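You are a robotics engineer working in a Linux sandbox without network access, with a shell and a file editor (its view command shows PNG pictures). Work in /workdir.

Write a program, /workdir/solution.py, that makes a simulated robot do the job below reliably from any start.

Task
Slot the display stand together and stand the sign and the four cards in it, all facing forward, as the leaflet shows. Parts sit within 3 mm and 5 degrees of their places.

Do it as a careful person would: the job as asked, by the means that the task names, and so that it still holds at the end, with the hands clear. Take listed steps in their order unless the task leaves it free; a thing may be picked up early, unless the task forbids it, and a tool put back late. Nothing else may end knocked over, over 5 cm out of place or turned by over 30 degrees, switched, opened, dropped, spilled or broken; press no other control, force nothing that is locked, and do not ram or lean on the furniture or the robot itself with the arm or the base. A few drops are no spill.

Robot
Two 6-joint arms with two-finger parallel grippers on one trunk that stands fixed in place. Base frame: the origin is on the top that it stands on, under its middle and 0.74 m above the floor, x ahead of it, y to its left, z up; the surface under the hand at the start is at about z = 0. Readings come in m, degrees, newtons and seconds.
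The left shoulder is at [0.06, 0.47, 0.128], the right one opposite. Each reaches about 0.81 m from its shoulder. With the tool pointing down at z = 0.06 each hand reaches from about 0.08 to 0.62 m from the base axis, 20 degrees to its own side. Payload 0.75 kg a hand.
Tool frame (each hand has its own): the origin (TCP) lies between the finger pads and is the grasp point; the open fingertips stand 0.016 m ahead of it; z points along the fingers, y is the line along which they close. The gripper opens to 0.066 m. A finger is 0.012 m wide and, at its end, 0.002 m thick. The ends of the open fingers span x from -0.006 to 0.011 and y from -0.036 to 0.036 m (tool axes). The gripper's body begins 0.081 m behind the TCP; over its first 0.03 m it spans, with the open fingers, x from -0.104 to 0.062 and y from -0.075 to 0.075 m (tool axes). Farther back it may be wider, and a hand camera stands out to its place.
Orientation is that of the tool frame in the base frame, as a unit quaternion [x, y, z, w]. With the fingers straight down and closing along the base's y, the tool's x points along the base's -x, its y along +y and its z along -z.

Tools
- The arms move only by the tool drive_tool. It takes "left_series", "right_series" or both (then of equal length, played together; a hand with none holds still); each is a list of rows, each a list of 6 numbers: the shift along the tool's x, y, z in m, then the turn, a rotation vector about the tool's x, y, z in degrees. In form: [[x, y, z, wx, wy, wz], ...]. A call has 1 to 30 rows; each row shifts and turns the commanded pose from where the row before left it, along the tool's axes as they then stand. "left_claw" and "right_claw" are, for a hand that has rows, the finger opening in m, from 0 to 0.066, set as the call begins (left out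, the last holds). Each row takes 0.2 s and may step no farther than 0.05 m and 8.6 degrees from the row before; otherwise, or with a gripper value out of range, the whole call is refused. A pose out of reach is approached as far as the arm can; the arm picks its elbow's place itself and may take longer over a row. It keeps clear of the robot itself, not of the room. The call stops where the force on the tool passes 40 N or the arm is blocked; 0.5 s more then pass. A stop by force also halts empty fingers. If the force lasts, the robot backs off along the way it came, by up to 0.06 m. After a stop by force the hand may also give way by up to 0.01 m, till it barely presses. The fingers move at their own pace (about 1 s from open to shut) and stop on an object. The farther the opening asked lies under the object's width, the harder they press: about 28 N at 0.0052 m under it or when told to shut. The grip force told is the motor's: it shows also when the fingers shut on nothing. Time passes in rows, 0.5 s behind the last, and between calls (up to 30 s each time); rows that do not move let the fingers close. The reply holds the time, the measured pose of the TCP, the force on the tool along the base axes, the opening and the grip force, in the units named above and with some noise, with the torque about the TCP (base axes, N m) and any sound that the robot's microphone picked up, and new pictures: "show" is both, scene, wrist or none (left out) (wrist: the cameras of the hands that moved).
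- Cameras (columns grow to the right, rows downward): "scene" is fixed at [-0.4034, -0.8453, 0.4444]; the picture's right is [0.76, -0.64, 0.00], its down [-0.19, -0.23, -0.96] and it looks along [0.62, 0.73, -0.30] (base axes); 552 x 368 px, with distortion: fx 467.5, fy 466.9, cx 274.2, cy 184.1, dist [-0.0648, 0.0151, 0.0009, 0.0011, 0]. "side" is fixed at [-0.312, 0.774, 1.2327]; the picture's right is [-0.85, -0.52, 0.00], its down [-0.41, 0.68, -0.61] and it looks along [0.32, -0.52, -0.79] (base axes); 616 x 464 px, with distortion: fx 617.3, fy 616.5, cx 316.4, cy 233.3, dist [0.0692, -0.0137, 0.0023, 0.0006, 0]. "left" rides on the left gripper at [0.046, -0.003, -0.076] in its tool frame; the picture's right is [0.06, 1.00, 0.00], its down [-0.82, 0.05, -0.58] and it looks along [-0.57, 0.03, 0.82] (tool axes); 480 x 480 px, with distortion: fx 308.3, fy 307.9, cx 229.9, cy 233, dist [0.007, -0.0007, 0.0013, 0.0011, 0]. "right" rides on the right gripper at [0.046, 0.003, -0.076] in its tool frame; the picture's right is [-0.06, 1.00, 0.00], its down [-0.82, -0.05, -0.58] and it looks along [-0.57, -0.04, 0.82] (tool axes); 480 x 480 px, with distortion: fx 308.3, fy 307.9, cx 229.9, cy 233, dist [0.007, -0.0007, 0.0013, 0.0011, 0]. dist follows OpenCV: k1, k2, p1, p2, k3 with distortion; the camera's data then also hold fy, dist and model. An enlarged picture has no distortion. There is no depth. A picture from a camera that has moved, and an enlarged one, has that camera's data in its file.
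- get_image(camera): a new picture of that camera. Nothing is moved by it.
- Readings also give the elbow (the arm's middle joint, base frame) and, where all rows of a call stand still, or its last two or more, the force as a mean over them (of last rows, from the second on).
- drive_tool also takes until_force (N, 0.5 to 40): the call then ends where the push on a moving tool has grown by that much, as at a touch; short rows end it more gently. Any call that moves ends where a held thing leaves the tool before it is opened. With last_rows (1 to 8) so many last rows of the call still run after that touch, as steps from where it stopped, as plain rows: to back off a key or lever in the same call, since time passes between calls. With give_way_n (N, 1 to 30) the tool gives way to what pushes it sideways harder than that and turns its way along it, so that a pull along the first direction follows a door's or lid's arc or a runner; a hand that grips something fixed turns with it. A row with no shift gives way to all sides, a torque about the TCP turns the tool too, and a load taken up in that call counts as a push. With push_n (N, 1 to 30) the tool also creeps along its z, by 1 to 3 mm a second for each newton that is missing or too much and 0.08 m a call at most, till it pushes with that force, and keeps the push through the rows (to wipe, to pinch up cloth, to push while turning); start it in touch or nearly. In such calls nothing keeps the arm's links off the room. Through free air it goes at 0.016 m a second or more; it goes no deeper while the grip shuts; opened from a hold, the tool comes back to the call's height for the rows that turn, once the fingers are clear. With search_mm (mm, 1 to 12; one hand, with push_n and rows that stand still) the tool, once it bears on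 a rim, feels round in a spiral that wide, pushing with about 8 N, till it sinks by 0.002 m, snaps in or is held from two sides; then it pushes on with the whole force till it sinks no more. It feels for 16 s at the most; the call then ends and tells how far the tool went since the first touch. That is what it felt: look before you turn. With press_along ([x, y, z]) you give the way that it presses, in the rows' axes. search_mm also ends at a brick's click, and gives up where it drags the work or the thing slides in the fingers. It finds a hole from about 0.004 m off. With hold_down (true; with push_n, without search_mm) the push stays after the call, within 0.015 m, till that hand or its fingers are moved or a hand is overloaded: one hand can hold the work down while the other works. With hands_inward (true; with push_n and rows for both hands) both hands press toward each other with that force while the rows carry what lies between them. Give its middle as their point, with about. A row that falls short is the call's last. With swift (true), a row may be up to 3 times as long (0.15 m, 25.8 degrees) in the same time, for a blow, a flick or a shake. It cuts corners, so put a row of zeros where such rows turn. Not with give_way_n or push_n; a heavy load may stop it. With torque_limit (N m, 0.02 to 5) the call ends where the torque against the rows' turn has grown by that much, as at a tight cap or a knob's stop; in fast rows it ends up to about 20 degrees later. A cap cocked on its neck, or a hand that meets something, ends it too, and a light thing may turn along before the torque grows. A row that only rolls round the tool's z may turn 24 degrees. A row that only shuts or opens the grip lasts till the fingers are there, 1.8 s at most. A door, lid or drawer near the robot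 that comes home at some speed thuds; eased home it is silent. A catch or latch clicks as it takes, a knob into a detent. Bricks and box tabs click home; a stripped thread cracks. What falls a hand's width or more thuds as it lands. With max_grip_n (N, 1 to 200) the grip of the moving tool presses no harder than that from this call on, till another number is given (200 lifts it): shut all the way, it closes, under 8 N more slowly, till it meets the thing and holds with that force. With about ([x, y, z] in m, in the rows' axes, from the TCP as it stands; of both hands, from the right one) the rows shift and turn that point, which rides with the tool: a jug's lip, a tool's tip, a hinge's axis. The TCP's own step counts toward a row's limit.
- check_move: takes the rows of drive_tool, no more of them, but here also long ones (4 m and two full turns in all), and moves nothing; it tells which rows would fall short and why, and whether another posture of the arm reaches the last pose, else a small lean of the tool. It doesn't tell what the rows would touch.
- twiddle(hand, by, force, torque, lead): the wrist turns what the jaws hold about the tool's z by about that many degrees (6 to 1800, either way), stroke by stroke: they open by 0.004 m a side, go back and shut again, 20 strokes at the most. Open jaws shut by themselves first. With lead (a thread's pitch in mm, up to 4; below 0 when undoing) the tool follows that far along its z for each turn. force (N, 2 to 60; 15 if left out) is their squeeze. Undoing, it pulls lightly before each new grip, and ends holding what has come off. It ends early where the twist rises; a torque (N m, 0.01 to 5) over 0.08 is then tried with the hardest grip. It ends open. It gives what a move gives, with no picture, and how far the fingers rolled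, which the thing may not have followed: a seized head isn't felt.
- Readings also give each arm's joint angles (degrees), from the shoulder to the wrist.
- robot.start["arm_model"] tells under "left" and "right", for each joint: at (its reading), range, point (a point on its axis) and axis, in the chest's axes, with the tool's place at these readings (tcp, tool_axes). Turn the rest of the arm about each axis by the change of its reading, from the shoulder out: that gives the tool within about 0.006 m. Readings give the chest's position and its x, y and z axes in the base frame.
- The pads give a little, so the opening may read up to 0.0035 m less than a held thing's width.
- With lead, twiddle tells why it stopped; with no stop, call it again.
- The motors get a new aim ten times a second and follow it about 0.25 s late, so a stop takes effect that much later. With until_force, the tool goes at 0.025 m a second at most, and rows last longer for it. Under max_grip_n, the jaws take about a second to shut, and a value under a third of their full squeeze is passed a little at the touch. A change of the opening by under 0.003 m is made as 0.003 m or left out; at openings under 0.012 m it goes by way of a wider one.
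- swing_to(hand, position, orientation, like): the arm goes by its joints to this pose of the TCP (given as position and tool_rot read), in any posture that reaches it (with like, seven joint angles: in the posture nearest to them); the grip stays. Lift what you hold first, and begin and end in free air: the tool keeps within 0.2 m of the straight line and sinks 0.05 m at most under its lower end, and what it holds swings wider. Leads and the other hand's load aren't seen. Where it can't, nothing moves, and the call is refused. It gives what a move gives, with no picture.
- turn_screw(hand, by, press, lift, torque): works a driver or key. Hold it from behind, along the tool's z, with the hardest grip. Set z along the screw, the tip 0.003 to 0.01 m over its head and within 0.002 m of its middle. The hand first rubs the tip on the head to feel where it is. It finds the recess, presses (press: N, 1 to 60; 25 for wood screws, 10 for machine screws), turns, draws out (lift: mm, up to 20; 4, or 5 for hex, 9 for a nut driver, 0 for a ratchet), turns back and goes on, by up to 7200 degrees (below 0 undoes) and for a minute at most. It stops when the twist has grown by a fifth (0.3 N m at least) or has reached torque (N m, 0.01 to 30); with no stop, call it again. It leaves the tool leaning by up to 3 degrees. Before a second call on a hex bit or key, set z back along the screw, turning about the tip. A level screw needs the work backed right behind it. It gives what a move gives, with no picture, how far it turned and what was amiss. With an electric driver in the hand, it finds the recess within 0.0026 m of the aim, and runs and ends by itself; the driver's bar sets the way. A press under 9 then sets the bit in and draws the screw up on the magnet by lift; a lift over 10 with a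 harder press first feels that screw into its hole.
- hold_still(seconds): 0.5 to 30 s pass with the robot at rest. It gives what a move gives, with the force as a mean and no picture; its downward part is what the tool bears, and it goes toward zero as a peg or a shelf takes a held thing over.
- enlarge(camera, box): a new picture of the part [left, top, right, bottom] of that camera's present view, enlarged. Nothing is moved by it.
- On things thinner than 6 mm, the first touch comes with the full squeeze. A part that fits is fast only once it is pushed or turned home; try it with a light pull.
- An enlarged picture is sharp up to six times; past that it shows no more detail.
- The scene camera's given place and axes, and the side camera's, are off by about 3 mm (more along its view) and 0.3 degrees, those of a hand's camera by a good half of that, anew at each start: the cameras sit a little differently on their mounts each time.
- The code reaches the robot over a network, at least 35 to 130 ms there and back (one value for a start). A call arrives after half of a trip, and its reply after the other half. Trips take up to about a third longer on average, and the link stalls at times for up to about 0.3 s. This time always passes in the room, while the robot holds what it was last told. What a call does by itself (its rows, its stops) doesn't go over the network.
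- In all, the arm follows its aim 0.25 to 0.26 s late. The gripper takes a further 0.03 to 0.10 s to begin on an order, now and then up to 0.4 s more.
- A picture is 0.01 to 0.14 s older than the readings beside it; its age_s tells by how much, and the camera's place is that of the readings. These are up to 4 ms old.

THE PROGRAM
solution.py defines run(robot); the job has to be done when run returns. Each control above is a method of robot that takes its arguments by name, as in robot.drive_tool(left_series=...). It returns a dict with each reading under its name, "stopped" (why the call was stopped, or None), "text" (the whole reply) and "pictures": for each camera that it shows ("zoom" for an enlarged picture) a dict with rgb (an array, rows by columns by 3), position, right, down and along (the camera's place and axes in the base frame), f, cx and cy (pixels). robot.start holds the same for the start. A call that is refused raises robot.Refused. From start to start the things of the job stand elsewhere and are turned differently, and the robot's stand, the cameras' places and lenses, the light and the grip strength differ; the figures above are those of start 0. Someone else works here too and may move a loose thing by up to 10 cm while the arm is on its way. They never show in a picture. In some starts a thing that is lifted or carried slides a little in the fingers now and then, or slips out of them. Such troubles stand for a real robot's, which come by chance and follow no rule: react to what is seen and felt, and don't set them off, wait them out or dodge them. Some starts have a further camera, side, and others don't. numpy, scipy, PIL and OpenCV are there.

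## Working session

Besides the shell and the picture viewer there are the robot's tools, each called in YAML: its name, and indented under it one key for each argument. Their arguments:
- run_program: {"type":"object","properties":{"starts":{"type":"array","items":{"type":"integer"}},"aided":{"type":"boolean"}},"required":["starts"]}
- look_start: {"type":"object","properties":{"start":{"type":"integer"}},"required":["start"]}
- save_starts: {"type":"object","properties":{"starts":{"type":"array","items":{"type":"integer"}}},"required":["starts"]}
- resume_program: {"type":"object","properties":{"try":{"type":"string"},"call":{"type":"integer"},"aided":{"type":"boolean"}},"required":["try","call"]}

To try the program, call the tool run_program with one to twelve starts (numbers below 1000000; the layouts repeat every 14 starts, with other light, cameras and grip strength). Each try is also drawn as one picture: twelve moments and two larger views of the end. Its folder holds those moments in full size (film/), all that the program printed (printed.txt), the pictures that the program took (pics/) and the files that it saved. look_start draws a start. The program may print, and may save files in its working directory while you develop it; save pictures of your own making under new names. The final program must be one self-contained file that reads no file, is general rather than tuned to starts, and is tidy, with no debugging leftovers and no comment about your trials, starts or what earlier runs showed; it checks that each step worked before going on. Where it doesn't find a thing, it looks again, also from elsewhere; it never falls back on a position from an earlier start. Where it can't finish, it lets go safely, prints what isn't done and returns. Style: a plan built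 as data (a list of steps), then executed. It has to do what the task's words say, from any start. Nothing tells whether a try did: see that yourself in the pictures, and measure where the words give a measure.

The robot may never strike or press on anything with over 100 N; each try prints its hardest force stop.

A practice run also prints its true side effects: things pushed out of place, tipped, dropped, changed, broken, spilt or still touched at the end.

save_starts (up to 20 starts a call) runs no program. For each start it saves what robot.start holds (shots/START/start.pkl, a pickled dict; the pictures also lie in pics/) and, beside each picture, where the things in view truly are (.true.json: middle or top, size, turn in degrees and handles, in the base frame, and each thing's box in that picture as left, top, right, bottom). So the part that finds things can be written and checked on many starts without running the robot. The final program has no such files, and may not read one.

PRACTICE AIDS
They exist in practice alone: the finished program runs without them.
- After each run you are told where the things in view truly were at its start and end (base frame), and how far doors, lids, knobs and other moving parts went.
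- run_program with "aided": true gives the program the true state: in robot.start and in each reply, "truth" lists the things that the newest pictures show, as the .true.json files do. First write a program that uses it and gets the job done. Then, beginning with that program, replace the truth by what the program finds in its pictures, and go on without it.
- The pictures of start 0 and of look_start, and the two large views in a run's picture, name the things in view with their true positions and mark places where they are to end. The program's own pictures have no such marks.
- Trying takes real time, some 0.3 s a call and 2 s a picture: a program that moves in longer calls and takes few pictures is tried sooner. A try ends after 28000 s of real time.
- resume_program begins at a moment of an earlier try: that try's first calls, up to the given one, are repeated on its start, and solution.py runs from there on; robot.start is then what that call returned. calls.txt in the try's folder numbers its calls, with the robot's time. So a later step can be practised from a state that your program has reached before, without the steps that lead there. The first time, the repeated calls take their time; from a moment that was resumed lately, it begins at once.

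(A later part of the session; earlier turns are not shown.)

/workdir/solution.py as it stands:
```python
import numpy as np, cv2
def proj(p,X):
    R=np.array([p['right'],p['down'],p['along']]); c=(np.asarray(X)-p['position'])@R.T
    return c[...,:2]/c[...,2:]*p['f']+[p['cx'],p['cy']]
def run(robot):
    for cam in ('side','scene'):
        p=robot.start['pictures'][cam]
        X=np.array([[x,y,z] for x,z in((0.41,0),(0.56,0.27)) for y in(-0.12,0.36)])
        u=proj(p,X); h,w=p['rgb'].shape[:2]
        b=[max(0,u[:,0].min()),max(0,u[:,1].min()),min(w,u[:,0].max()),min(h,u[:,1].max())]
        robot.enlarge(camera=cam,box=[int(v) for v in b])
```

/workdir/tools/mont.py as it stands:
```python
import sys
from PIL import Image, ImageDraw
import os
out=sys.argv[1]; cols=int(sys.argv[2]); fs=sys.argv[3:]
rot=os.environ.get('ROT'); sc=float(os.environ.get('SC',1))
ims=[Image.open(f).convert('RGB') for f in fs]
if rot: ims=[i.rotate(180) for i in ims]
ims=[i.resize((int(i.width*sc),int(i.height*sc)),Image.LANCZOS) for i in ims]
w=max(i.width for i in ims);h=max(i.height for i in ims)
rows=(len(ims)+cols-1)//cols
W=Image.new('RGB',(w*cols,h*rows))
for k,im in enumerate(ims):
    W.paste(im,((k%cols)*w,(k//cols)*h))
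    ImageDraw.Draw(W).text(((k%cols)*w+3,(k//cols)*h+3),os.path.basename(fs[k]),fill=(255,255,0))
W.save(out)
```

run_program:
  starts: [0,2,3,4,5,6,7,8,9,10,11,12]
  aided: true

```text
start 0: the program ran to its end; ended at 0 s after 2 calls; force stops 0; side effects: none; picture: runs/004_start0/film.png
truly, at the start (base frame, m): oak plinth middle [0.183, -0.013, 0.01], turned -104.0 degrees; stepped cheek middle [0.191, 0.271, 0.054], turned -87.0 degrees; stepped cheek middle [0.195, 0.201, 0.054], turned -87.0 degrees; slotted ledge middle [-0.019, 0.23, 0.019], turned -86.0 degrees; slotted ledge middle [0.037, 0.228, 0.019], turned -89.0 degrees; slotted ledge middle [0.093, 0.227, 0.019], turned -86.0 degrees; green stall card middle [0.077, -0.311, 0.061], turned -96.0 degrees; pink stall card middle [0.019, -0.198, 0.061], turned -96.0 degrees; purple stall card middle [0.008, -0.304, 0.061], turned -96.0 degrees; yellow stall card middle [0.089, -0.206, 0.061], turned -96.0 degrees; stall sign middle [0.156, -0.267, 0.069], turned -96.0 degrees; letter i type block middle [0.377, 0.495, 0.02], turned -98.0 degrees; letter b type block middle [0.377, 0.429, 0.02], turned -96.0 degrees; brass wedge middle [0.441, 0.495, 0.018], turned -95.0 degrees; letter m type block middle [0.313, 0.495, 0.02], turned -87.0 degrees; letter a type block middle [0.313, 0.429, 0.02], turned -93.0 degrees
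truly, at the end (base frame, m): oak plinth middle [0.183, -0.013, 0.01], turned -104.0 degrees; stepped cheek middle [0.191, 0.271, 0.054], turned -87.0 degrees; stepped cheek middle [0.195, 0.201, 0.054], turned -87.0 degrees; slotted ledge middle [-0.019, 0.23, 0.019], turned -86.0 degrees; slotted ledge middle [0.037, 0.228, 0.019], turned -89.0 degrees; slotted ledge middle [0.093, 0.227, 0.019], turned -86.0 degrees; green stall card middle [0.077, -0.311, 0.061], turned -96.0 degrees; pink stall card middle [0.019, -0.198, 0.061], turned -96.0 degrees; purple stall card middle [0.008, -0.304, 0.061], turned -96.0 degrees; yellow stall card middle [0.089, -0.206, 0.061], turned -96.0 degrees; stall sign middle [0.156, -0.267, 0.069], turned -96.0 degrees; letter i type block middle [0.377, 0.495, 0.02], turned -98.0 degrees; letter b type block middle [0.377, 0.429, 0.02], turned -96.0 degrees; brass wedge middle [0.441, 0.495, 0.018], turned -95.0 degrees; letter m type block middle [0.313, 0.495, 0.02], turned -87.0 degrees; letter a type block middle [0.313, 0.429, 0.02], turned -93.0 degrees

start 2: the program ran to its end; ended at 0 s after 2 calls; force stops 0; side effects: none; picture: runs/004_start2/film.png
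truly, at the start (base frame, m): oak plinth middle [0.14, 0.015, 0.01], turned -96.0 degrees; stepped cheek middle [0.211, 0.293, 0.054], turned -86.0 degrees; stepped cheek middle [0.216, 0.223, 0.054], turned -86.0 degrees; slotted ledge middle [0.002, 0.248, 0.019], turned -85.0 degrees; slotted ledge middle [0.058, 0.247, 0.019], turned -88.0 degrees; slotted ledge middle [0.114, 0.247, 0.019], turned -85.0 degrees; green stall card middle [0.07, -0.305, 0.061], turned -92.0 degrees; pink stall card middle [0.004, -0.197, 0.061], turned -92.0 degrees; purple stall card middle [0.0, -0.303, 0.061], turned -92.0 degrees; yellow stall card middle [0.074, -0.199, 0.061], turned -92.0 degrees; stall sign middle [0.146, -0.255, 0.069], turned -92.0 degrees; lantern post middle [0.305, -0.517, 0.065], turned -90.0 degrees; green lantern panel middle [0.39, -0.545, 0.057], turned -90.0 degrees; purple lantern panel middle [0.424, -0.545, 0.057], turned -90.0 degrees; purple lantern panel middle [0.356, -0.545, 0.057], turned -90.0 degrees; green lantern panel middle [0.458, -0.545, 0.057], turned -90.0 degrees
truly, at the end (base frame, m): oak plinth middle [0.14, 0.015, 0.01], turned -96.0 degrees; stepped cheek middle [0.211, 0.293, 0.054], turned -86.0 degrees; stepped cheek middle [0.216, 0.223, 0.054], turned -86.0 degrees; slotted ledge middle [0.002, 0.248, 0.019], turned -85.0 degrees; slotted ledge middle [0.058, 0.247, 0.019], turned -88.0 degrees; slotted ledge middle [0.114, 0.247, 0.019], turned -85.0 degrees; green stall card middle [0.07, -0.305, 0.061], turned -92.0 degrees; pink stall card middle [0.004, -0.197, 0.061], turned -92.0 degrees; purple stall card middle [0.0, -0.303, 0.061], turned -92.0 degrees; yellow stall card middle [0.074, -0.199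, 0.061], turned -92.0 degrees; stall sign middle [0.146, -0.255, 0.069], turned -92.0 degrees; lantern post middle [0.305, -0.517, 0.065], turned -90.0 degrees; green lantern panel middle [0.39, -0.545, 0.057], turned -90.0 degrees; purple lantern panel middle [0.424, -0.545, 0.057], turned -90.0 degrees; purple lantern panel middle [0.356, -0.545, 0.057], turned -90.0 degrees; green lantern panel middle [0.458, -0.545, 0.057], turned -90.0 degrees

start 3: the program ran to its end; ended at 0 s after 2 calls; force stops 0; side effects: none; picture: runs/004_start3/film.png
truly, at the start (base frame, m): oak plinth middle [0.179, 0.002, 0.01], turned -87.0 degrees; stepped cheek middle [0.191, 0.281, 0.054], turned -86.0 degrees; stepped cheek middle [0.195, 0.211, 0.054], turned -86.0 degrees; slotted ledge middle [-0.019, 0.236, 0.019], turned -85.0 degrees; slotted ledge middle [0.038, 0.236, 0.019], turned -88.0 degrees; slotted ledge middle [0.094, 0.235, 0.019], turned -85.0 degrees; green stall card middle [0.072, -0.312, 0.061], turned -93.0 degrees; pink stall card middle [0.007, -0.202, 0.061], turned -93.0 degrees; purple stall card middle [0.002, -0.308, 0.061], turned -93.0 degrees; yellow stall card middle [0.077, -0.206, 0.061], turned -93.0 degrees; stall sign middle [0.148, -0.262, 0.069], turned -93.0 degrees; lantern post middle [0.305, -0.517, 0.065], turned -90.0 degrees; purple lantern panel middle [0.356, -0.545, 0.057], turned -90.0 degrees; green lantern panel middle [0.39, -0.545, 0.057], turned -90.0 degrees; lantern post middle [0.305, -0.573, 0.065], turned -90.0 degrees; lantern post middle [0.25, -0.517, 0.065], turned -90.0 degrees
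truly, at the end (base frame, m): oak plinth middle [0.179, 0.002, 0.01], turned -87.0 degrees; stepped cheek middle [0.191, 0.281, 0.054], turned -86.0 degrees; stepped cheek middle [0.195, 0.211, 0.054], turned -86.0 degrees; slotted ledge middle [-0.019, 0.236, 0.019], turned -85.0 degrees; slotted ledge middle [0.038, 0.236, 0.019], turned -88.0 degrees; slotted ledge middle [0.094, 0.235, 0.019], turned -85.0 degrees; green stall card middle [0.072, -0.312, 0.061], turned -93.0 degrees; pink stall card middle [0.007, -0.202, 0.061], turned -93.0 degrees; purple stall card middle [0.002, -0.308, 0.061], turned -93.0 degrees; yellow stall card middle [0.077, -0.206, 0.061], turned -93.0 degrees; stall sign middle [0.148, -0.262, 0.069], turned -93.0 degrees; lantern post middle [0.305, -0.517, 0.065], turned -90.0 degrees; purple lantern panel middle [0.356, -0.545, 0.057], turned -90.0 degrees; green lantern panel middle [0.39, -0.545, 0.057], turned -90.0 degrees; lantern post middle [0.305, -0.573, 0.065], turned -90.0 degrees; lantern post middle [0.25, -0.517, 0.065], turned -90.0 degrees

start 4: the program ran to its end; ended at 0 s after 2 calls; force stops 0; side effects: none; picture: runs/004_start4/film.png
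truly, at the start (base frame, m): oak plinth middle [0.164, -0.014, 0.01], turned -82.0 degrees; stepped cheek middle [0.191, 0.269, 0.054], turned -89.0 degrees; stepped cheek middle [0.192, 0.199, 0.054], turned -89.0 degrees; slotted ledge middle [-0.021, 0.235, 0.019], turned -88.0 degrees; slotted ledge middle [0.035, 0.232, 0.019], turned -91.0 degrees; slotted ledge middle [0.091, 0.229, 0.019], turned -88.0 degrees; green stall card middle [0.061, -0.304, 0.061], turned -94.0 degrees; pink stall card middle [-0.001, -0.193, 0.061], turned -94.0 degrees; purple stall card middle [-0.009, -0.299, 0.061], turned -94.0 degrees; yellow stall card middle [0.069, -0.198, 0.061], turned -94.0 degrees; stall sign middle [0.138, -0.257, 0.069], turned -94.0 degrees; lantern post middle [0.305, -0.517, 0.065], turned -90.0 degrees; letter i type block middle [0.377, 0.495, 0.02], turned -98.0 degrees; letter b type block middle [0.377, 0.429, 0.02], turned -96.0 degrees; brass wedge middle [0.441, 0.495, 0.018], turned -95.0 degrees; lantern post middle [0.25, -0.517, 0.065], turned -90.0 degrees
truly, at the end (base frame, m): oak plinth middle [0.164, -0.014, 0.01], turned -82.0 degrees; stepped cheek middle [0.191, 0.269, 0.054], turned -89.0 degrees; stepped cheek middle [0.192, 0.199, 0.054], turned -89.0 degrees; slotted ledge middle [-0.021, 0.235, 0.019], turned -88.0 degrees; slotted ledge middle [0.035, 0.232, 0.019], turned -91.0 degrees; slotted ledge middle [0.091, 0.229, 0.019], turned -88.0 degrees; green stall card middle [0.061, -0.304, 0.061], turned -94.0 degrees; pink stall card middle [-0.001, -0.193, 0.061], turned -94.0 degrees; purple stall card middle [-0.009, -0.299, 0.061], turned -94.0 degrees; yellow stall card middle [0.069, -0.198, 0.061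], turned -94.0 degrees; stall sign middle [0.138, -0.257, 0.069], turned -94.0 degrees; lantern post middle [0.305, -0.517, 0.065], turned -90.0 degrees; letter i type block middle [0.377, 0.495, 0.02], turned -98.0 degrees; letter b type block middle [0.377, 0.429, 0.02], turned -96.0 degrees; brass wedge middle [0.441, 0.495, 0.018], turned -95.0 degrees; lantern post middle [0.25, -0.517, 0.065], turned -90.0 degrees

start 5: the program ran to its end; ended at 0 s after 2 calls; force stops 0; side effects: none; picture: runs/004_start5/film.png
truly, at the start (base frame, m): oak plinth middle [0.174, -0.01, 0.01], turned -87.0 degrees; stepped cheek middle [0.212, 0.268, 0.054], turned -97.0 degrees; stepped cheek middle [0.204, 0.198, 0.054], turned -97.0 degrees; slotted ledge middle [-0.002, 0.262, 0.019], turned -96.0 degrees; slotted ledge middle [0.053, 0.251, 0.019], turned -99.0 degrees; slotted ledge middle [0.108, 0.241, 0.019], turned -95.0 degrees; green stall card middle [0.061, -0.31, 0.061], turned -93.0 degrees; pink stall card middle [-0.003, -0.2, 0.061], turned -93.0 degrees; purple stall card middle [-0.009, -0.306, 0.061], turned -93.0 degrees; yellow stall card middle [0.067, -0.204, 0.061], turned -93.0 degrees; stall sign middle [0.138, -0.261, 0.069], turned -93.0 degrees; lantern post middle [0.305, -0.517, 0.065], turned -90.0 degrees; letter i type block middle [0.377, 0.495, 0.02], turned -98.0 degrees; letter b type block middle [0.377, 0.429, 0.02], turned -96.0 degrees; brass wedge middle [0.441, 0.495, 0.018], turned -95.0 degrees; purple lantern panel middle [0.356, -0.545, 0.057], turned -90.0 degrees
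truly, at the end (base frame, m): oak plinth middle [0.174, -0.01, 0.01], turned -87.0 degrees; stepped cheek middle [0.212, 0.268, 0.054], turned -97.0 degrees; stepped cheek middle [0.204, 0.198, 0.054], turned -97.0 degrees; slotted ledge middle [-0.002, 0.262, 0.019], turned -96.0 degrees; slotted ledge middle [0.053, 0.251, 0.019], turned -99.0 degrees; slotted ledge middle [0.108, 0.241, 0.019], turned -95.0 degrees; green stall card middle [0.061, -0.31, 0.061], turned -93.0 degrees; pink stall card middle [-0.003, -0.2, 0.061], turned -93.0 degrees; purple stall card middle [-0.009, -0.306, 0.061], turned -93.0 degrees; yellow stall card middle [0.067, -0.204, 0.061], turned -93.0 degrees; stall sign middle [0.138, -0.261, 0.069], turned -93.0 degrees; lantern post middle [0.305, -0.517, 0.065], turned -90.0 degrees; letter i type block middle [0.377, 0.495, 0.02], turned -98.0 degrees; letter b type block middle [0.377, 0.429, 0.02], turned -96.0 degrees; brass wedge middle [0.441, 0.495, 0.018], turned -95.0 degrees; purple lantern panel middle [0.356, -0.545, 0.057], turned -90.0 degrees

start 6: the program ran to its end; ended at 0 s after 2 calls; force stops 0; side effects: none; picture: runs/004_start6/film.png
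truly, at the start (base frame, m): oak plinth middle [0.181, -0.008, 0.01], turned -95.0 degrees; stepped cheek middle [0.202, 0.289, 0.054], turned -83.0 degrees; stepped cheek middle [0.21, 0.219, 0.054], turned -83.0 degrees; slotted ledge middle [-0.005, 0.231, 0.019], turned -82.0 degrees; slotted ledge middle [0.051, 0.234, 0.019], turned -85.0 degrees; slotted ledge middle [0.107, 0.237, 0.019], turned -81.0 degrees; green stall card middle [0.08, -0.312, 0.061], turned -88.0 degrees; pink stall card middle [0.007, -0.208, 0.061], turned -88.0 degrees; purple stall card middle [0.011, -0.314, 0.061], turned -88.0 degrees; yellow stall card middle [0.077, -0.206, 0.061], turned -88.0 degrees; stall sign middle [0.152, -0.256, 0.069], turned -88.0 degrees; letter i type block middle [0.377, 0.495, 0.02], turned -98.0 degrees; letter b type block middle [0.377, 0.429, 0.02], turned -96.0 degrees; brass wedge middle [0.441, 0.495, 0.018], turned -95.0 degrees; letter m type block middle [0.313, 0.495, 0.02], turned -87.0 degrees; letter a type block middle [0.313, 0.429, 0.02], turned -93.0 degrees
truly, at the end (base frame, m): oak plinth middle [0.181, -0.008, 0.01], turned -95.0 degrees; stepped cheek middle [0.202, 0.289, 0.054], turned -83.0 degrees; stepped cheek middle [0.21, 0.219, 0.054], turned -83.0 degrees; slotted ledge middle [-0.005, 0.231, 0.019], turned -82.0 degrees; slotted ledge middle [0.051, 0.234, 0.019], turned -85.0 degrees; slotted ledge middle [0.107, 0.237, 0.019], turned -81.0 degrees; green stall card middle [0.08, -0.312, 0.061], turned -88.0 degrees; pink stall card middle [0.007, -0.208, 0.061], turned -88.0 degrees; purple stall card middle [0.011, -0.314, 0.061], turned -88.0 degrees; yellow stall card middle [0.077, -0.206, 0.061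], turned -88.0 degrees; stall sign middle [0.152, -0.256, 0.069], turned -88.0 degrees; letter i type block middle [0.377, 0.495, 0.02], turned -98.0 degrees; letter b type block middle [0.377, 0.429, 0.02], turned -96.0 degrees; brass wedge middle [0.441, 0.495, 0.018], turned -95.0 degrees; letter m type block middle [0.313, 0.495, 0.02], turned -87.0 degrees; letter a type block middle [0.313, 0.429, 0.02], turned -93.0 degrees

start 7: the program ran to its end; ended at 0 s after 2 calls; force stops 0; side effects: none; picture: runs/004_start7/film.png
truly, at the start (base frame, m): oak plinth middle [0.165, -0.013, 0.01], turned -89.0 degrees; stepped cheek middle [0.209, 0.27, 0.054], turned -94.0 degrees; stepped cheek middle [0.204, 0.2, 0.054], turned -94.0 degrees; slotted ledge middle [-0.005, 0.253, 0.019], turned -93.0 degrees; slotted ledge middle [0.051, 0.245, 0.019], turned -96.0 degrees; slotted ledge middle [0.106, 0.238, 0.019], turned -92.0 degrees; green stall card middle [0.081, -0.311, 0.061], turned -97.0 degrees; pink stall card middle [0.024, -0.198, 0.061], turned -97.0 degrees; purple stall card middle [0.012, -0.303, 0.061], turned -97.0 degrees; yellow stall card middle [0.094, -0.206, 0.061], turned -97.0 degrees; stall sign middle [0.16, -0.268, 0.069], turned -97.0 degrees; letter i type block middle [0.377, 0.495, 0.02], turned -98.0 degrees; letter b type block middle [0.377, 0.429, 0.02], turned -96.0 degrees; brass wedge middle [0.441, 0.495, 0.018], turned -95.0 degrees; lantern post middle [0.305, -0.517, 0.065], turned -90.0 degrees; green t-shirt middle [0.304, -0.292, 0.023], its own corners (two of the hem, then the upper outer ends) [[0.215, -0.312, 0.002], [0.285, -0.371, 0.015], [0.359, -0.38, 0.011], [0.269, -0.191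, 0.001]], the middle of its top edge [0.411, -0.325, 0.014], 24% lying open
truly, at the end (base frame, m): oak plinth middle [0.165, -0.013, 0.01], turned -89.0 degrees; stepped cheek middle [0.209, 0.27, 0.054], turned -94.0 degrees; stepped cheek middle [0.204, 0.2, 0.054], turned -94.0 degrees; slotted ledge middle [-0.005, 0.253, 0.019], turned -93.0 degrees; slotted ledge middle [0.051, 0.245, 0.019], turned -96.0 degrees; slotted ledge middle [0.106, 0.238, 0.019], turned -92.0 degrees; green stall card middle [0.081, -0.311, 0.061], turned -97.0 degrees; pink stall card middle [0.024, -0.198, 0.061], turned -97.0 degrees; purple stall card middle [0.012, -0.303, 0.061], turned -97.0 degrees; yellow stall card middle [0.094, -0.206, 0.061], turned -97.0 degrees; stall sign middle [0.16, -0.268, 0.069], turned -97.0 degrees; letter i type block middle [0.377, 0.495, 0.02], turned -98.0 degrees; letter b type block middle [0.377, 0.429, 0.02], turned -96.0 degrees; brass wedge middle [0.441, 0.495, 0.018], turned -95.0 degrees; lantern post middle [0.305, -0.517, 0.065], turned -90.0 degrees; green t-shirt middle [0.304, -0.292, 0.023], its own corners (two of the hem, then the upper outer ends) [[0.215, -0.312, 0.002], [0.285, -0.371, 0.015], [0.359, -0.38, 0.011], [0.269, -0.191, 0.001]], the middle of its top edge [0.411, -0.325, 0.014], 24% lying open

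start 8: the program ran to its end; ended at 0 s after 2 calls; force stops 0; side effects: none; picture: runs/004_start8/film.png
truly, at the start (base frame, m): oak plinth middle [0.151, -0.011, 0.01], turned -90.0 degrees; stepped cheek middle [0.196, 0.266, 0.054], turned -91.0 degrees; stepped cheek middle [0.195, 0.196, 0.054], turned -91.0 degrees; slotted ledge middle [-0.017, 0.239, 0.019], turned -90.0 degrees; slotted ledge middle [0.039, 0.234, 0.019], turned -93.0 degrees; slotted ledge middle [0.095, 0.229, 0.019], turned -90.0 degrees; green stall card middle [0.064, -0.301, 0.061], turned -93.0 degrees; pink stall card middle [0.0, -0.191, 0.061], turned -93.0 degrees; purple stall card middle [-0.006, -0.297, 0.061], turned -93.0 degrees; yellow stall card middle [0.07, -0.195, 0.061], turned -93.0 degrees; stall sign middle [0.14, -0.252, 0.069], turned -93.0 degrees; letter i type block middle [0.377, 0.495, 0.02], turned -98.0 degrees; letter b type block middle [0.377, 0.429, 0.02], turned -96.0 degrees; brass wedge middle [0.441, 0.495, 0.018], turned -95.0 degrees; letter m type block middle [0.313, 0.495, 0.02], turned -87.0 degrees; type board middle [0.345, 0.462, 0.004], turned -90.0 degrees
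truly, at the end (base frame, m): oak plinth middle [0.151, -0.011, 0.01], turned -90.0 degrees; stepped cheek middle [0.196, 0.266, 0.054], turned -91.0 degrees; stepped cheek middle [0.195, 0.196, 0.054], turned -91.0 degrees; slotted ledge middle [-0.017, 0.239, 0.019], turned -90.0 degrees; slotted ledge middle [0.039, 0.234, 0.019], turned -93.0 degrees; slotted ledge middle [0.095, 0.229, 0.019], turned -90.0 degrees; green stall card middle [0.064, -0.301, 0.061], turned -93.0 degrees; pink stall card middle [0.0, -0.191, 0.061], turned -93.0 degrees; purple stall card middle [-0.006, -0.297, 0.061], turned -93.0 degrees; yellow stall card middle [0.07, -0.195, 0.061], turned -93.0 degrees; stall sign middle [0.14, -0.252, 0.069], turned -93.0 degrees; letter i type block middle [0.377, 0.495, 0.02], turned -98.0 degrees; letter b type block middle [0.377, 0.429, 0.02], turned -96.0 degrees; brass wedge middle [0.441, 0.495, 0.018], turned -95.0 degrees; letter m type block middle [0.313, 0.495, 0.02], turned -87.0 degrees; type board middle [0.345, 0.462, 0.004], turned -90.0 degrees

start 9: the program ran to its end; ended at 0 s after 2 calls; force stops 0; side effects: none; picture: runs/004_start9/film.png
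truly, at the start (base frame, m): oak plinth middle [0.185, -0.006, 0.01], turned -90.0 degrees; stepped cheek middle [0.195, 0.28, 0.054], turned -85.0 degrees; stepped cheek middle [0.201, 0.21, 0.054], turned -85.0 degrees; slotted ledge middle [-0.014, 0.231, 0.019], turned -84.0 degrees; slotted ledge middle [0.042, 0.232, 0.019], turned -87.0 degrees; slotted ledge middle [0.098, 0.232, 0.019], turned -84.0 degrees; green stall card middle [0.062, -0.303, 0.061], turned -94.0 degrees; pink stall card middle [0.0, -0.192, 0.061], turned -94.0 degrees; purple stall card middle [-0.008, -0.298, 0.061], turned -94.0 degrees; yellow stall card middle [0.07, -0.198, 0.061], turned -94.0 degrees; stall sign middle [0.139, -0.256, 0.069], turned -94.0 degrees; letter i type block middle [0.377, 0.495, 0.02], turned -98.0 degrees; letter b type block middle [0.377, 0.429, 0.02], turned -96.0 degrees; brass wedge middle [0.441, 0.495, 0.018], turned -95.0 degrees; letter m type block middle [0.313, 0.495, 0.02], turned -87.0 degrees; type board middle [0.345, 0.462, 0.004], turned -90.0 degrees
truly, at the end (base frame, m): oak plinth middle [0.185, -0.006, 0.01], turned -90.0 degrees; stepped cheek middle [0.195, 0.28, 0.054], turned -85.0 degrees; stepped cheek middle [0.201, 0.21, 0.054], turned -85.0 degrees; slotted ledge middle [-0.014, 0.231, 0.019], turned -84.0 degrees; slotted ledge middle [0.042, 0.232, 0.019], turned -87.0 degrees; slotted ledge middle [0.098, 0.232, 0.019], turned -84.0 degrees; green stall card middle [0.062, -0.303, 0.061], turned -94.0 degrees; pink stall card middle [0.0, -0.192, 0.061], turned -94.0 degrees; purple stall card middle [-0.008, -0.298, 0.061], turned -94.0 degrees; yellow stall card middle [0.07, -0.198, 0.061], turned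 -94.0 degrees; stall sign middle [0.139, -0.256, 0.069], turned -94.0 degrees; letter i type block middle [0.377, 0.495, 0.02], turned -98.0 degrees; letter b type block middle [0.377, 0.429, 0.02], turned -96.0 degrees; brass wedge middle [0.441, 0.495, 0.018], turned -95.0 degrees; letter m type block middle [0.313, 0.495, 0.02], turned -87.0 degrees; type board middle [0.345, 0.462, 0.004], turned -90.0 degrees

start 10: the program ran to its end; ended at 0 s after 2 calls; force stops 0; side effects: none; picture: runs/004_start10/film.png
truly, at the start (base frame, m): oak plinth middle [0.165, -0.002, 0.01], turned -86.0 degrees; stepped cheek middle [0.212, 0.28, 0.054], turned -88.0 degrees; stepped cheek middle [0.215, 0.21, 0.054], turned -88.0 degrees; slotted ledge middle [0.002, 0.242, 0.019], turned -87.0 degrees; slotted ledge middle [0.058, 0.24, 0.019], turned -90.0 degrees; slotted ledge middle [0.114, 0.238, 0.019], turned -87.0 degrees; green stall card middle [0.097, -0.294, 0.061], turned -89.0 degrees; pink stall card middle [0.024, -0.189, 0.061], turned -89.0 degrees; purple stall card middle [0.027, -0.295, 0.061], turned -89.0 degrees; yellow stall card middle [0.094, -0.188, 0.061], turned -89.0 degrees; stall sign middle [0.169, -0.239, 0.069], turned -89.0 degrees; lantern post middle [0.305, -0.517, 0.065], turned -90.0 degrees; green lantern panel middle [0.39, -0.545, 0.057], turned -90.0 degrees; purple lantern panel middle [0.356, -0.545, 0.057], turned -90.0 degrees; letter i type block middle [0.377, 0.495, 0.02], turned -98.0 degrees; purple lantern panel middle [0.424, -0.545, 0.057], turned -90.0 degrees
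truly, at the end (base frame, m): oak plinth middle [0.165, -0.002, 0.01], turned -86.0 degrees; stepped cheek middle [0.212, 0.28, 0.054], turned -88.0 degrees; stepped cheek middle [0.215, 0.21, 0.054], turned -88.0 degrees; slotted ledge middle [0.002, 0.242, 0.019], turned -87.0 degrees; slotted ledge middle [0.058, 0.24, 0.019], turned -90.0 degrees; slotted ledge middle [0.114, 0.238, 0.019], turned -87.0 degrees; green stall card middle [0.097, -0.294, 0.061], turned -89.0 degrees; pink stall card middle [0.024, -0.189, 0.061], turned -89.0 degrees; purple stall card middle [0.027, -0.295, 0.061], turned -89.0 degrees; yellow stall card middle [0.094, -0.188, 0.061], turned -89.0 degrees; stall sign middle [0.169, -0.239, 0.069], turned -89.0 degrees; lantern post middle [0.305, -0.517, 0.065], turned -90.0 degrees; green lantern panel middle [0.39, -0.545, 0.057], turned -90.0 degrees; purple lantern panel middle [0.356, -0.545, 0.057], turned -90.0 degrees; letter i type block middle [0.377, 0.495, 0.02], turned -98.0 degrees; purple lantern panel middle [0.424, -0.545, 0.057], turned -90.0 degrees

start 11: the program ran to its end; ended at 0 s after 2 calls; force stops 0; side effects: none; picture: runs/004_start11/film.png
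truly, at the start (base frame, m): oak plinth middle [0.186, -0.013, 0.01], turned -87.0 degrees; stepped cheek middle [0.201, 0.275, 0.054], turned -94.0 degrees; stepped cheek middle [0.196, 0.205, 0.054], turned -94.0 degrees; slotted ledge middle [-0.013, 0.26, 0.019], turned -93.0 degrees; slotted ledge middle [0.043, 0.252, 0.019], turned -96.0 degrees; slotted ledge middle [0.099, 0.243, 0.019], turned -93.0 degrees; green stall card middle [0.072, -0.306, 0.061], turned -95.0 degrees; pink stall card middle [0.012, -0.193, 0.061], turned -95.0 degrees; purple stall card middle [0.002, -0.299, 0.061], turned -95.0 degrees; yellow stall card middle [0.082, -0.2, 0.061], turned -95.0 degrees; stall sign middle [0.15, -0.26, 0.069], turned -95.0 degrees; letter i type block middle [0.377, 0.495, 0.02], turned -98.0 degrees; letter b type block middle [0.377, 0.429, 0.02], turned -96.0 degrees; brass wedge middle [0.441, 0.495, 0.018], turned -95.0 degrees; letter m type block middle [0.313, 0.495, 0.02], turned -87.0 degrees; type board middle [0.345, 0.462, 0.004], turned -90.0 degrees
truly, at the end (base frame, m): oak plinth middle [0.186, -0.013, 0.01], turned -87.0 degrees; stepped cheek middle [0.201, 0.275, 0.054], turned -94.0 degrees; stepped cheek middle [0.196, 0.205, 0.054], turned -94.0 degrees; slotted ledge middle [-0.013, 0.26, 0.019], turned -93.0 degrees; slotted ledge middle [0.043, 0.252, 0.019], turned -96.0 degrees; slotted ledge middle [0.099, 0.243, 0.019], turned -93.0 degrees; green stall card middle [0.072, -0.306, 0.061], turned -95.0 degrees; pink stall card middle [0.012, -0.193, 0.061], turned -95.0 degrees; purple stall card middle [0.002, -0.299, 0.061], turned -95.0 degrees; yellow stall card middle [0.082, -0.2, 0.061], turned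 -95.0 degrees; stall sign middle [0.15, -0.26, 0.069], turned -95.0 degrees; letter i type block middle [0.377, 0.495, 0.02], turned -98.0 degrees; letter b type block middle [0.377, 0.429, 0.02], turned -96.0 degrees; brass wedge middle [0.441, 0.495, 0.018], turned -95.0 degrees; letter m type block middle [0.313, 0.495, 0.02], turned -87.0 degrees; type board middle [0.345, 0.462, 0.004], turned -90.0 degrees

start 12: the program ran to its end; ended at 0 s after 2 calls; force stops 0; side effects: none; picture: runs/004_start12/film.png
truly, at the start (base frame, m): oak plinth middle [0.138, -0.006, 0.01], turned -88.0 degrees; stepped cheek middle [0.205, 0.275, 0.054], turned -88.0 degrees; stepped cheek middle [0.208, 0.205, 0.054], turned -88.0 degrees; slotted ledge middle [-0.006, 0.235, 0.019], turned -87.0 degrees; slotted ledge middle [0.051, 0.234, 0.019], turned -90.0 degrees; slotted ledge middle [0.107, 0.232, 0.019], turned -86.0 degrees; green stall card middle [0.065, -0.299, 0.061], turned -100.0 degrees; pink stall card middle [0.013, -0.183, 0.061], turned -100.0 degrees; purple stall card middle [-0.004, -0.288, 0.061], turned -100.0 degrees; yellow stall card middle [0.082, -0.195, 0.061], turned -100.0 degrees; stall sign middle [0.146, -0.26, 0.069], turned -100.0 degrees; lantern post middle [0.305, -0.517, 0.065], turned -90.0 degrees; lantern post middle [0.25, -0.517, 0.065], turned -90.0 degrees; purple lantern panel middle [0.356, -0.545, 0.057], turned -90.0 degrees; lantern post middle [0.305, -0.573, 0.065], turned -90.0 degrees; green lantern panel middle [0.39, -0.545, 0.057], turned -90.0 degrees
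truly, at the end (base frame, m): oak plinth middle [0.138, -0.006, 0.01], turned -88.0 degrees; stepped cheek middle [0.205, 0.275, 0.054], turned -88.0 degrees; stepped cheek middle [0.208, 0.205, 0.054], turned -88.0 degrees; slotted ledge middle [-0.006, 0.235, 0.019], turned -87.0 degrees; slotted ledge middle [0.051, 0.234, 0.019], turned -90.0 degrees; slotted ledge middle [0.107, 0.232, 0.019], turned -86.0 degrees; green stall card middle [0.065, -0.299, 0.061], turned -100.0 degrees; pink stall card middle [0.013, -0.183, 0.061], turned -100.0 degrees; purple stall card middle [-0.004, -0.288, 0.061], turned -100.0 degrees; yellow stall card middle [0.082, -0.195, 0.061], turned -100.0 degrees; stall sign middle [0.146, -0.26, 0.069], turned -100.0 degrees; lantern post middle [0.305, -0.517, 0.065], turned -90.0 degrees; lantern post middle [0.25, -0.517, 0.065], turned -90.0 degrees; purple lantern panel middle [0.356, -0.545, 0.057], turned -90.0 degrees; lantern post middle [0.305, -0.573, 0.065], turned -90.0 degrees; green lantern panel middle [0.39, -0.545, 0.057], turned -90.0 degrees
```

```bash
cd /workdir; SC=0.75 python3 tools/mont.py scratch/m.png 4 $(for s in 0 2 3 4 5 6 7 8 9 10 11 12; do echo runs/004_start$s/pics/001_zoom.png; done)
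```

```text
(no output)
```

View /workdir/scratch/m.png

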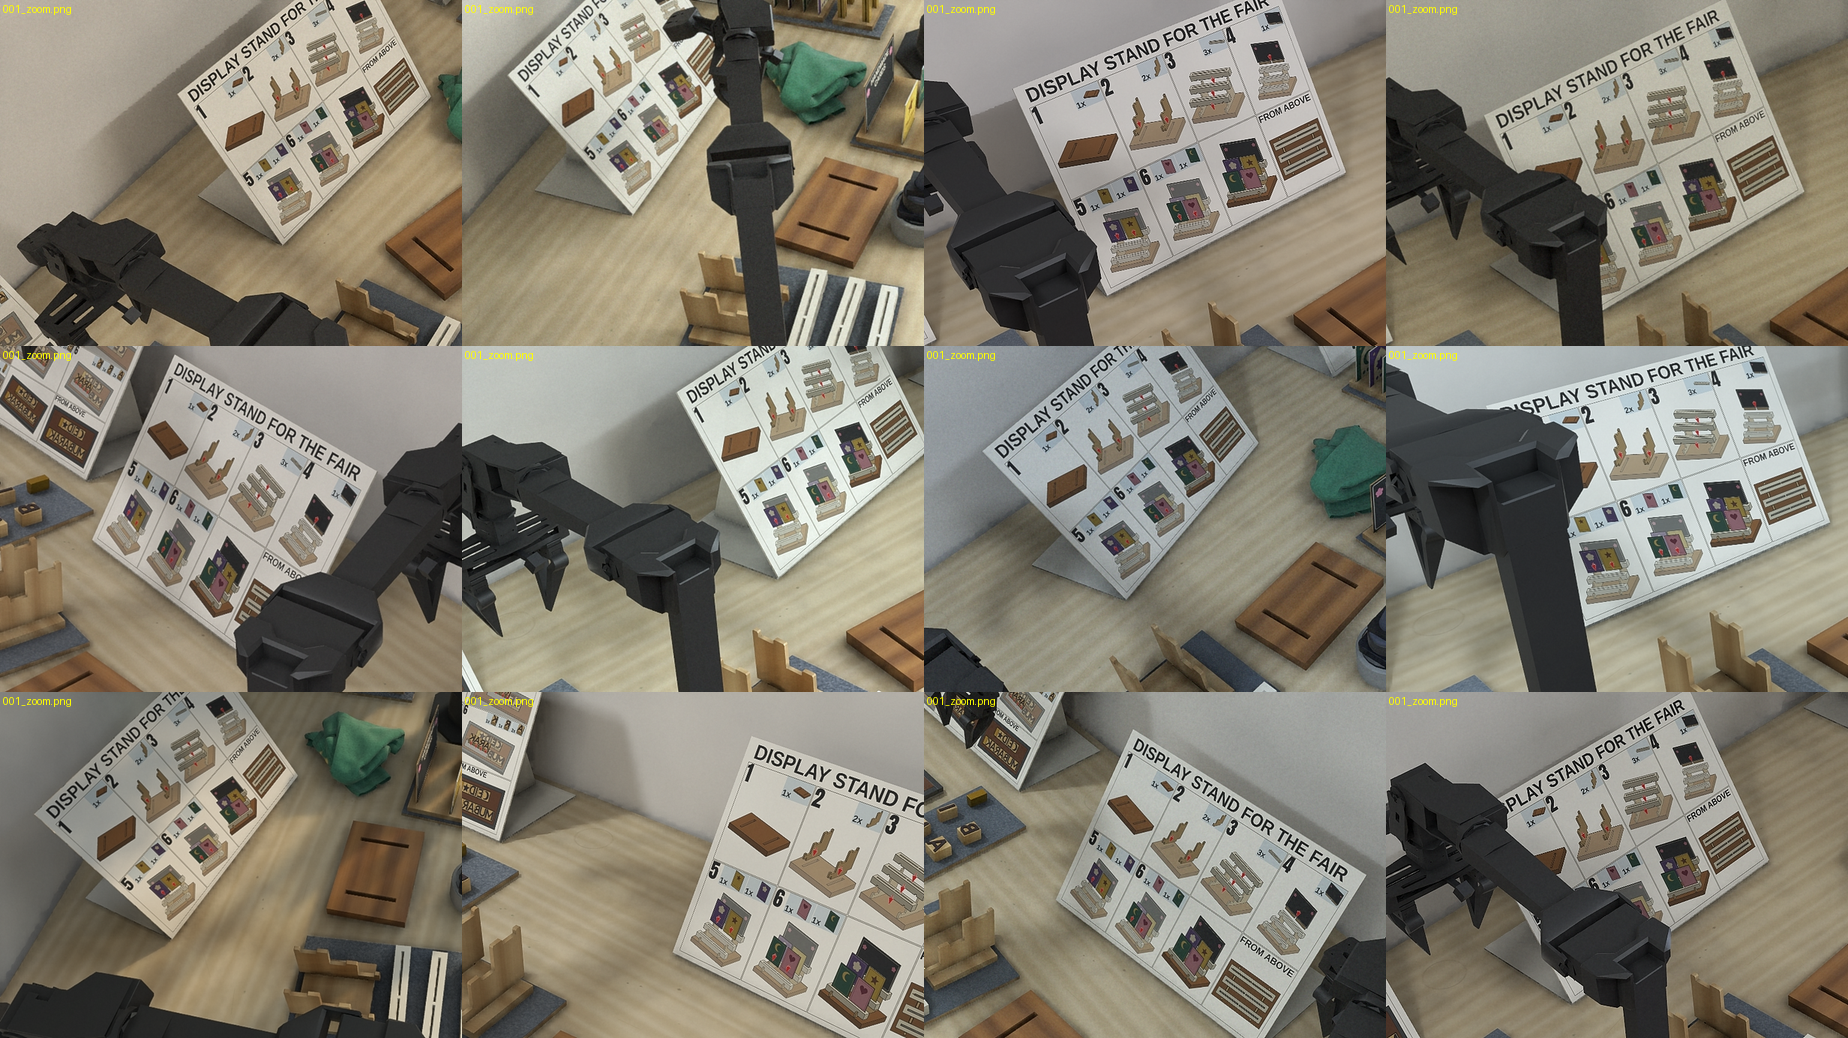

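```bash
cd /workdir; cat > tools/exlib.py <<'E'
import numpy as np, cv2, pickle, time
from scipy.spatial.transform import Rotation as Rot
np.set_printoptions(precision=4,suppress=True,linewidth=200)
def T_of(p,q):
    T=np.eye(4); T[:3,:3]=Rot.from_quat(q).as_matrix(); T[:3,3]=p; return T
DOWN=np.diag([-1.,1,-1])
def pose(p,yaw=0,pitch=0,roll=0):
    T=np.eye(4); T[:3,:3]=Rot.from_euler('ZYX',[yaw,pitch,roll],degrees=True).as_matrix()@DOWN; T[:3,3]=p; return T
def diff(A,B):
    return np.r_[(B[:3,3]-A[:3,3])*1000, Rot.from_matrix(B[:3,:3]@A[:3,:3].T).as_rotvec(degrees=True)]
class Ex:
    def __init__(s,robot):
        s.r=robot; s.last=robot.start; s.log=[]; s.n=0
        s.cmd={h:s.meas(h) for h in('left','right')}
    def meas(s,h): return T_of(s.last[h+'_position'],s.last[h+'_tool_rot'])
    def call(s,name,**k):
        r=getattr(s.r,name)(**k); s.n+=1
        if 'left_position' in r or 'right_position' in r:
            s.last={**s.last,**r}
        s.log.append((s.n,name,k,{a:b for a,b in r.items() if a!='pictures'},{c:{a:b for a,b in p.items() if a!='rgb'} for c,p in (r.get('pictures') or {}).items()},{h:v.copy() for h,v in s.cmd.items()}))
        return r
    def rows(s,A,B,step=0.03,ang=6):
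        rv=Rot.from_matrix(A[:3,:3].T@B[:3,:3]).as_rotvec(); d=B[:3,3]-A[:3,3]
        n=int(max(1,np.ceil(np.linalg.norm(d)/step),np.ceil(np.degrees(np.linalg.norm(rv))/ang)))
        out=[]
        for i in range(n):
            R=A[:3,:3]@Rot.from_rotvec(rv*i/n).as_matrix()
            out.append([float(v) for v in np.r_[R.T@d/n,np.degrees(rv)/n]])
        return out
    def go(s,h,B,step=0.03,ang=6,quiet=False,**k):
        rows=s.rows(s.cmd[h],B,step,ang); s.cmd[h]=B.copy()
        for i in range(0,len(rows),30):
            r=s.call('drive_tool',**{h+'_series':rows[i:i+30]},**k)
        if not quiet: print(s.n,h,'to',B[:3,3],'err',np.round(diff(B,s.meas(h)),2),'F',r[h+'_ft_force'],'w',r[h+'_grip_width'],r['stopped'])
        return r
    def save(s): pickle.dump(s.log,open('log.pkl','wb'))
E
cat > scratch/e1.py <<'E'
def run(robot):
    e=Ex(robot); L='left'
    r=e.go(L,e.cmd[L]); print(r['text']); print(list(r))
    e.go(L,e.cmd[L])
    e.go(L,pose([0.3,0.4,0.25]))
    e.go(L,pose([0.12,0.24,0.2]),show='wrist')
    e.go(L,e.cmd[L])
    print(e.last['left_joint angles'])
    # small steps
    for ax in range(3):
        for sg in(1,1,1,1,1,1,-1,-1,-1,-1,-1,-1):
            B=e.cmd[L].copy(); B[ax,3]+=0.002*sg; e.go(L,B)
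    e.go(L,pose([0.12,0.24,0.17],yaw=0),show='wrist')
    e.go(L,pose([0.16,0.17,0.17],yaw=45),show='wrist')
    e.go(L,pose([0.2,0.12,0.12],yaw=90),show='wrist')
    e.go(L,pose([0.2,0.12,0.2],yaw=90))
    e.go(L,pose([0.2,0.2,0.2],yaw=0))
    e.go(L,pose([0.05,0.28,0.2],yaw=-90),show='wrist')
    e.go(L,pose([0.05,0.28,0.1],yaw=-90),show='wrist')
    e.go(L,pose([0.05,0.28,0.2],yaw=-90))
    e.go(L,pose([0.17,0.1,0.2],yaw=-90),show='wrist')
    e.go(L,pose([0.17,0.06,0.12],yaw=-90),show='wrist')
    e.go(L,pose([0.14,0.0,0.15],yaw=0),show='wrist')
    r=robot.check_move(left_series=[[0,0,0.01,0,0,0]]); print(r)
    e.save()
E
cat tools/exlib.py scratch/e1.py > solution.py
```

```text
(no output)
```

run_program:
  starts: [3]
  aided: true

```text
start 3: the program ran to its end; ended at 58 s after 53 calls; force stops 0; side effects: none; picture: runs/005_start3/film.png
truly, at the start (base frame, m): oak plinth middle [0.179, 0.002, 0.01], turned -87.0 degrees; stepped cheek middle [0.191, 0.281, 0.054], turned -86.0 degrees; stepped cheek middle [0.195, 0.211, 0.054], turned -86.0 degrees; slotted ledge middle [-0.019, 0.236, 0.019], turned -85.0 degrees; slotted ledge middle [0.038, 0.236, 0.019], turned -88.0 degrees; slotted ledge middle [0.094, 0.235, 0.019], turned -85.0 degrees; green stall card middle [0.072, -0.312, 0.061], turned -93.0 degrees; pink stall card middle [0.007, -0.202, 0.061], turned -93.0 degrees; purple stall card middle [0.002, -0.308, 0.061], turned -93.0 degrees; yellow stall card middle [0.077, -0.206, 0.061], turned -93.0 degrees; stall sign middle [0.148, -0.262, 0.069], turned -93.0 degrees; lantern post middle [0.305, -0.517, 0.065], turned -90.0 degrees; purple lantern panel middle [0.356, -0.545, 0.057], turned -90.0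 degrees; green lantern panel middle [0.39, -0.545, 0.057], turned -90.0 degrees; lantern post middle [0.305, -0.573, 0.065], turned -90.0 degrees; lantern post middle [0.25, -0.517, 0.065], turned -90.0 degrees
truly, at the end (base frame, m): oak plinth middle [0.179, 0.002, 0.01], turned -87.0 degrees; stepped cheek middle [0.191, 0.281, 0.054], turned -86.0 degrees; stepped cheek middle [0.195, 0.211, 0.054], turned -86.0 degrees; slotted ledge middle [-0.019, 0.236, 0.019], turned -85.0 degrees; slotted ledge middle [0.038, 0.236, 0.019], turned -88.0 degrees; slotted ledge middle [0.094, 0.235, 0.019], turned -85.0 degrees; green stall card middle [0.072, -0.312, 0.061], turned -93.0 degrees; pink stall card middle [0.007, -0.202, 0.061], turned -93.0 degrees; purple stall card middle [0.002, -0.308, 0.061], turned -93.0 degrees; yellow stall card middle [0.077, -0.206, 0.061], turned -93.0 degrees; stall sign middle [0.148, -0.262, 0.069], turned -93.0 degrees; lantern post middle [0.305, -0.517, 0.065], turned -90.0 degrees; purple lantern panel middle [0.356, -0.545, 0.057], turned -90.0 degrees; green lantern panel middle [0.39, -0.545, 0.057], turned -90.0 degrees; lantern post middle [0.305, -0.573, 0.065], turned -90.0 degrees; lantern post middle [0.25, -0.517, 0.065], turned -90.0 degrees
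0.57 -0.57 -0.34] F [-1.7, 6.6, -1.4] w 0.066 None
{'stopped': None, 'text': 'every row is in reach', 'every row is in reach': '', 'truth': [{'name': 'oak plinth', 'centre': [0.179, 0.002, 0.01], 'size': [0.2, 0.14, 0.02], 'yaw': -87.0, 'tilt': 0, 'foot_top_z': [0.0, 0.02]}, {'name': 'stepped cheek', 'centre': [0.191, 0.281, 0.054], 'size': [0.006, 0.132, 0.092], 'yaw': -86.0, 'tilt': 0, 'foot_top_z': [0.009, 0.1]}, {'name': 'stepped cheek', 'centre': [0.195, 0.211, 0.054], 'size': [0.006, 0.132, 0.092], 'yaw': -86.0, 'tilt': 0, 'foot_top_z': [0.009, 0.1]}, {'name': 'slotted ledge', 'centre': [-0.019, 0.236, 0.019], 'size': [0.18, 0.025, 0.022], 'yaw': -85.0, 'tilt': 0, 'foot_top_z': [0.008, 0.03]}, {'name': 'slotted ledge', 'centre': [0.038, 0.236, 0.019], 'size': [0.18, 0.025, 0.022], 'yaw': -88.0, 'tilt': 0, 'foot_top_z': [0.008, 0.03]}, {'name': 'slotted ledge', 'centre': [0.094, 0.235, 0.019], 'size': [0.18, 0.025, 0.022], 'yaw': -85.0, 'tilt': 0, 'foot_top_z': [0.008, 0.03]}, {'name': 'green stall card', 'centre': [0.072, -0.312, 0.061], 'size': [0.074, 0.002, 0.105], 'yaw': -93.0, 'tilt': 2, 'foot_top_z': [0.008, 0.113]}, {'name': 'pink stall card', 'centre': [0.007, -0.202, 0.061], 'size': [0.074, 0.002, 0.105], 'yaw': -93.0, 'tilt': 2, 'foot_top_z': [0.008, 0.113]}, {'name': 'purple stall card', 'centre': [0.002, -0.308, 0.061], 'size': [0.074, 0.002, 0.105], 'yaw': -93.0, 'tilt': 2, 'foot_top_z': [0.008, 0.113]}, {'name': 'yellow stall card', 'centre': [0.077, -0.206, 0.061], 'size': [0.074, 0.002, 0.105], 'yaw': -93.0, 'tilt': 2, 'foot_top_z': [0.008, 0.113]}, {'name': 'stall sign', 'centre': [0.148, -0.262, 0.069], 'size': [0.17, 0.002, 0.122], 'yaw': -93.0, 'tilt': 1, 'foot_top_z': [0.008, 0.13]}, {'name': 'lantern post', 'centre': [0.305, -0.517, 0.065], 'size':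 [0.016, 0.016, 0.112], 'yaw': -90.0, 'tilt': 0, 'foot_top_z': [0.009, 0.121]}, {'name': 'purple lantern panel', 'centre': [0.356, -0.545, 0.057], 'size': [0.075, 0.002, 0.097], 'yaw': -90.0, 'tilt': 2, 'foot_top_z': [0.008, 0.105]}, {'name': 'green lantern panel', 'centre': [0.39, -0.545, 0.057], 'size': [0.075, 0.002, 0.097], 'yaw': -90.0, 'tilt': 2, 'foot_top_z': [0.008, 0.105]}, {'name': 'lantern post', 'centre': [0.305, -0.573, 0.065], 'size': [0.016, 0.016, 0.112], 'yaw': -90.0, 'tilt': 0, 'foot_top_z': [0.009, 0.121]}, {'name': 'lantern post', 'centre': [0.25, -0.517, 0.065], 'size': [0.016, 0.016, 0.112], 'yaw': -90.0, 'tilt': 0, 'foot_top_z': [0.009, 0.121]}], 'pictures': {}}
```

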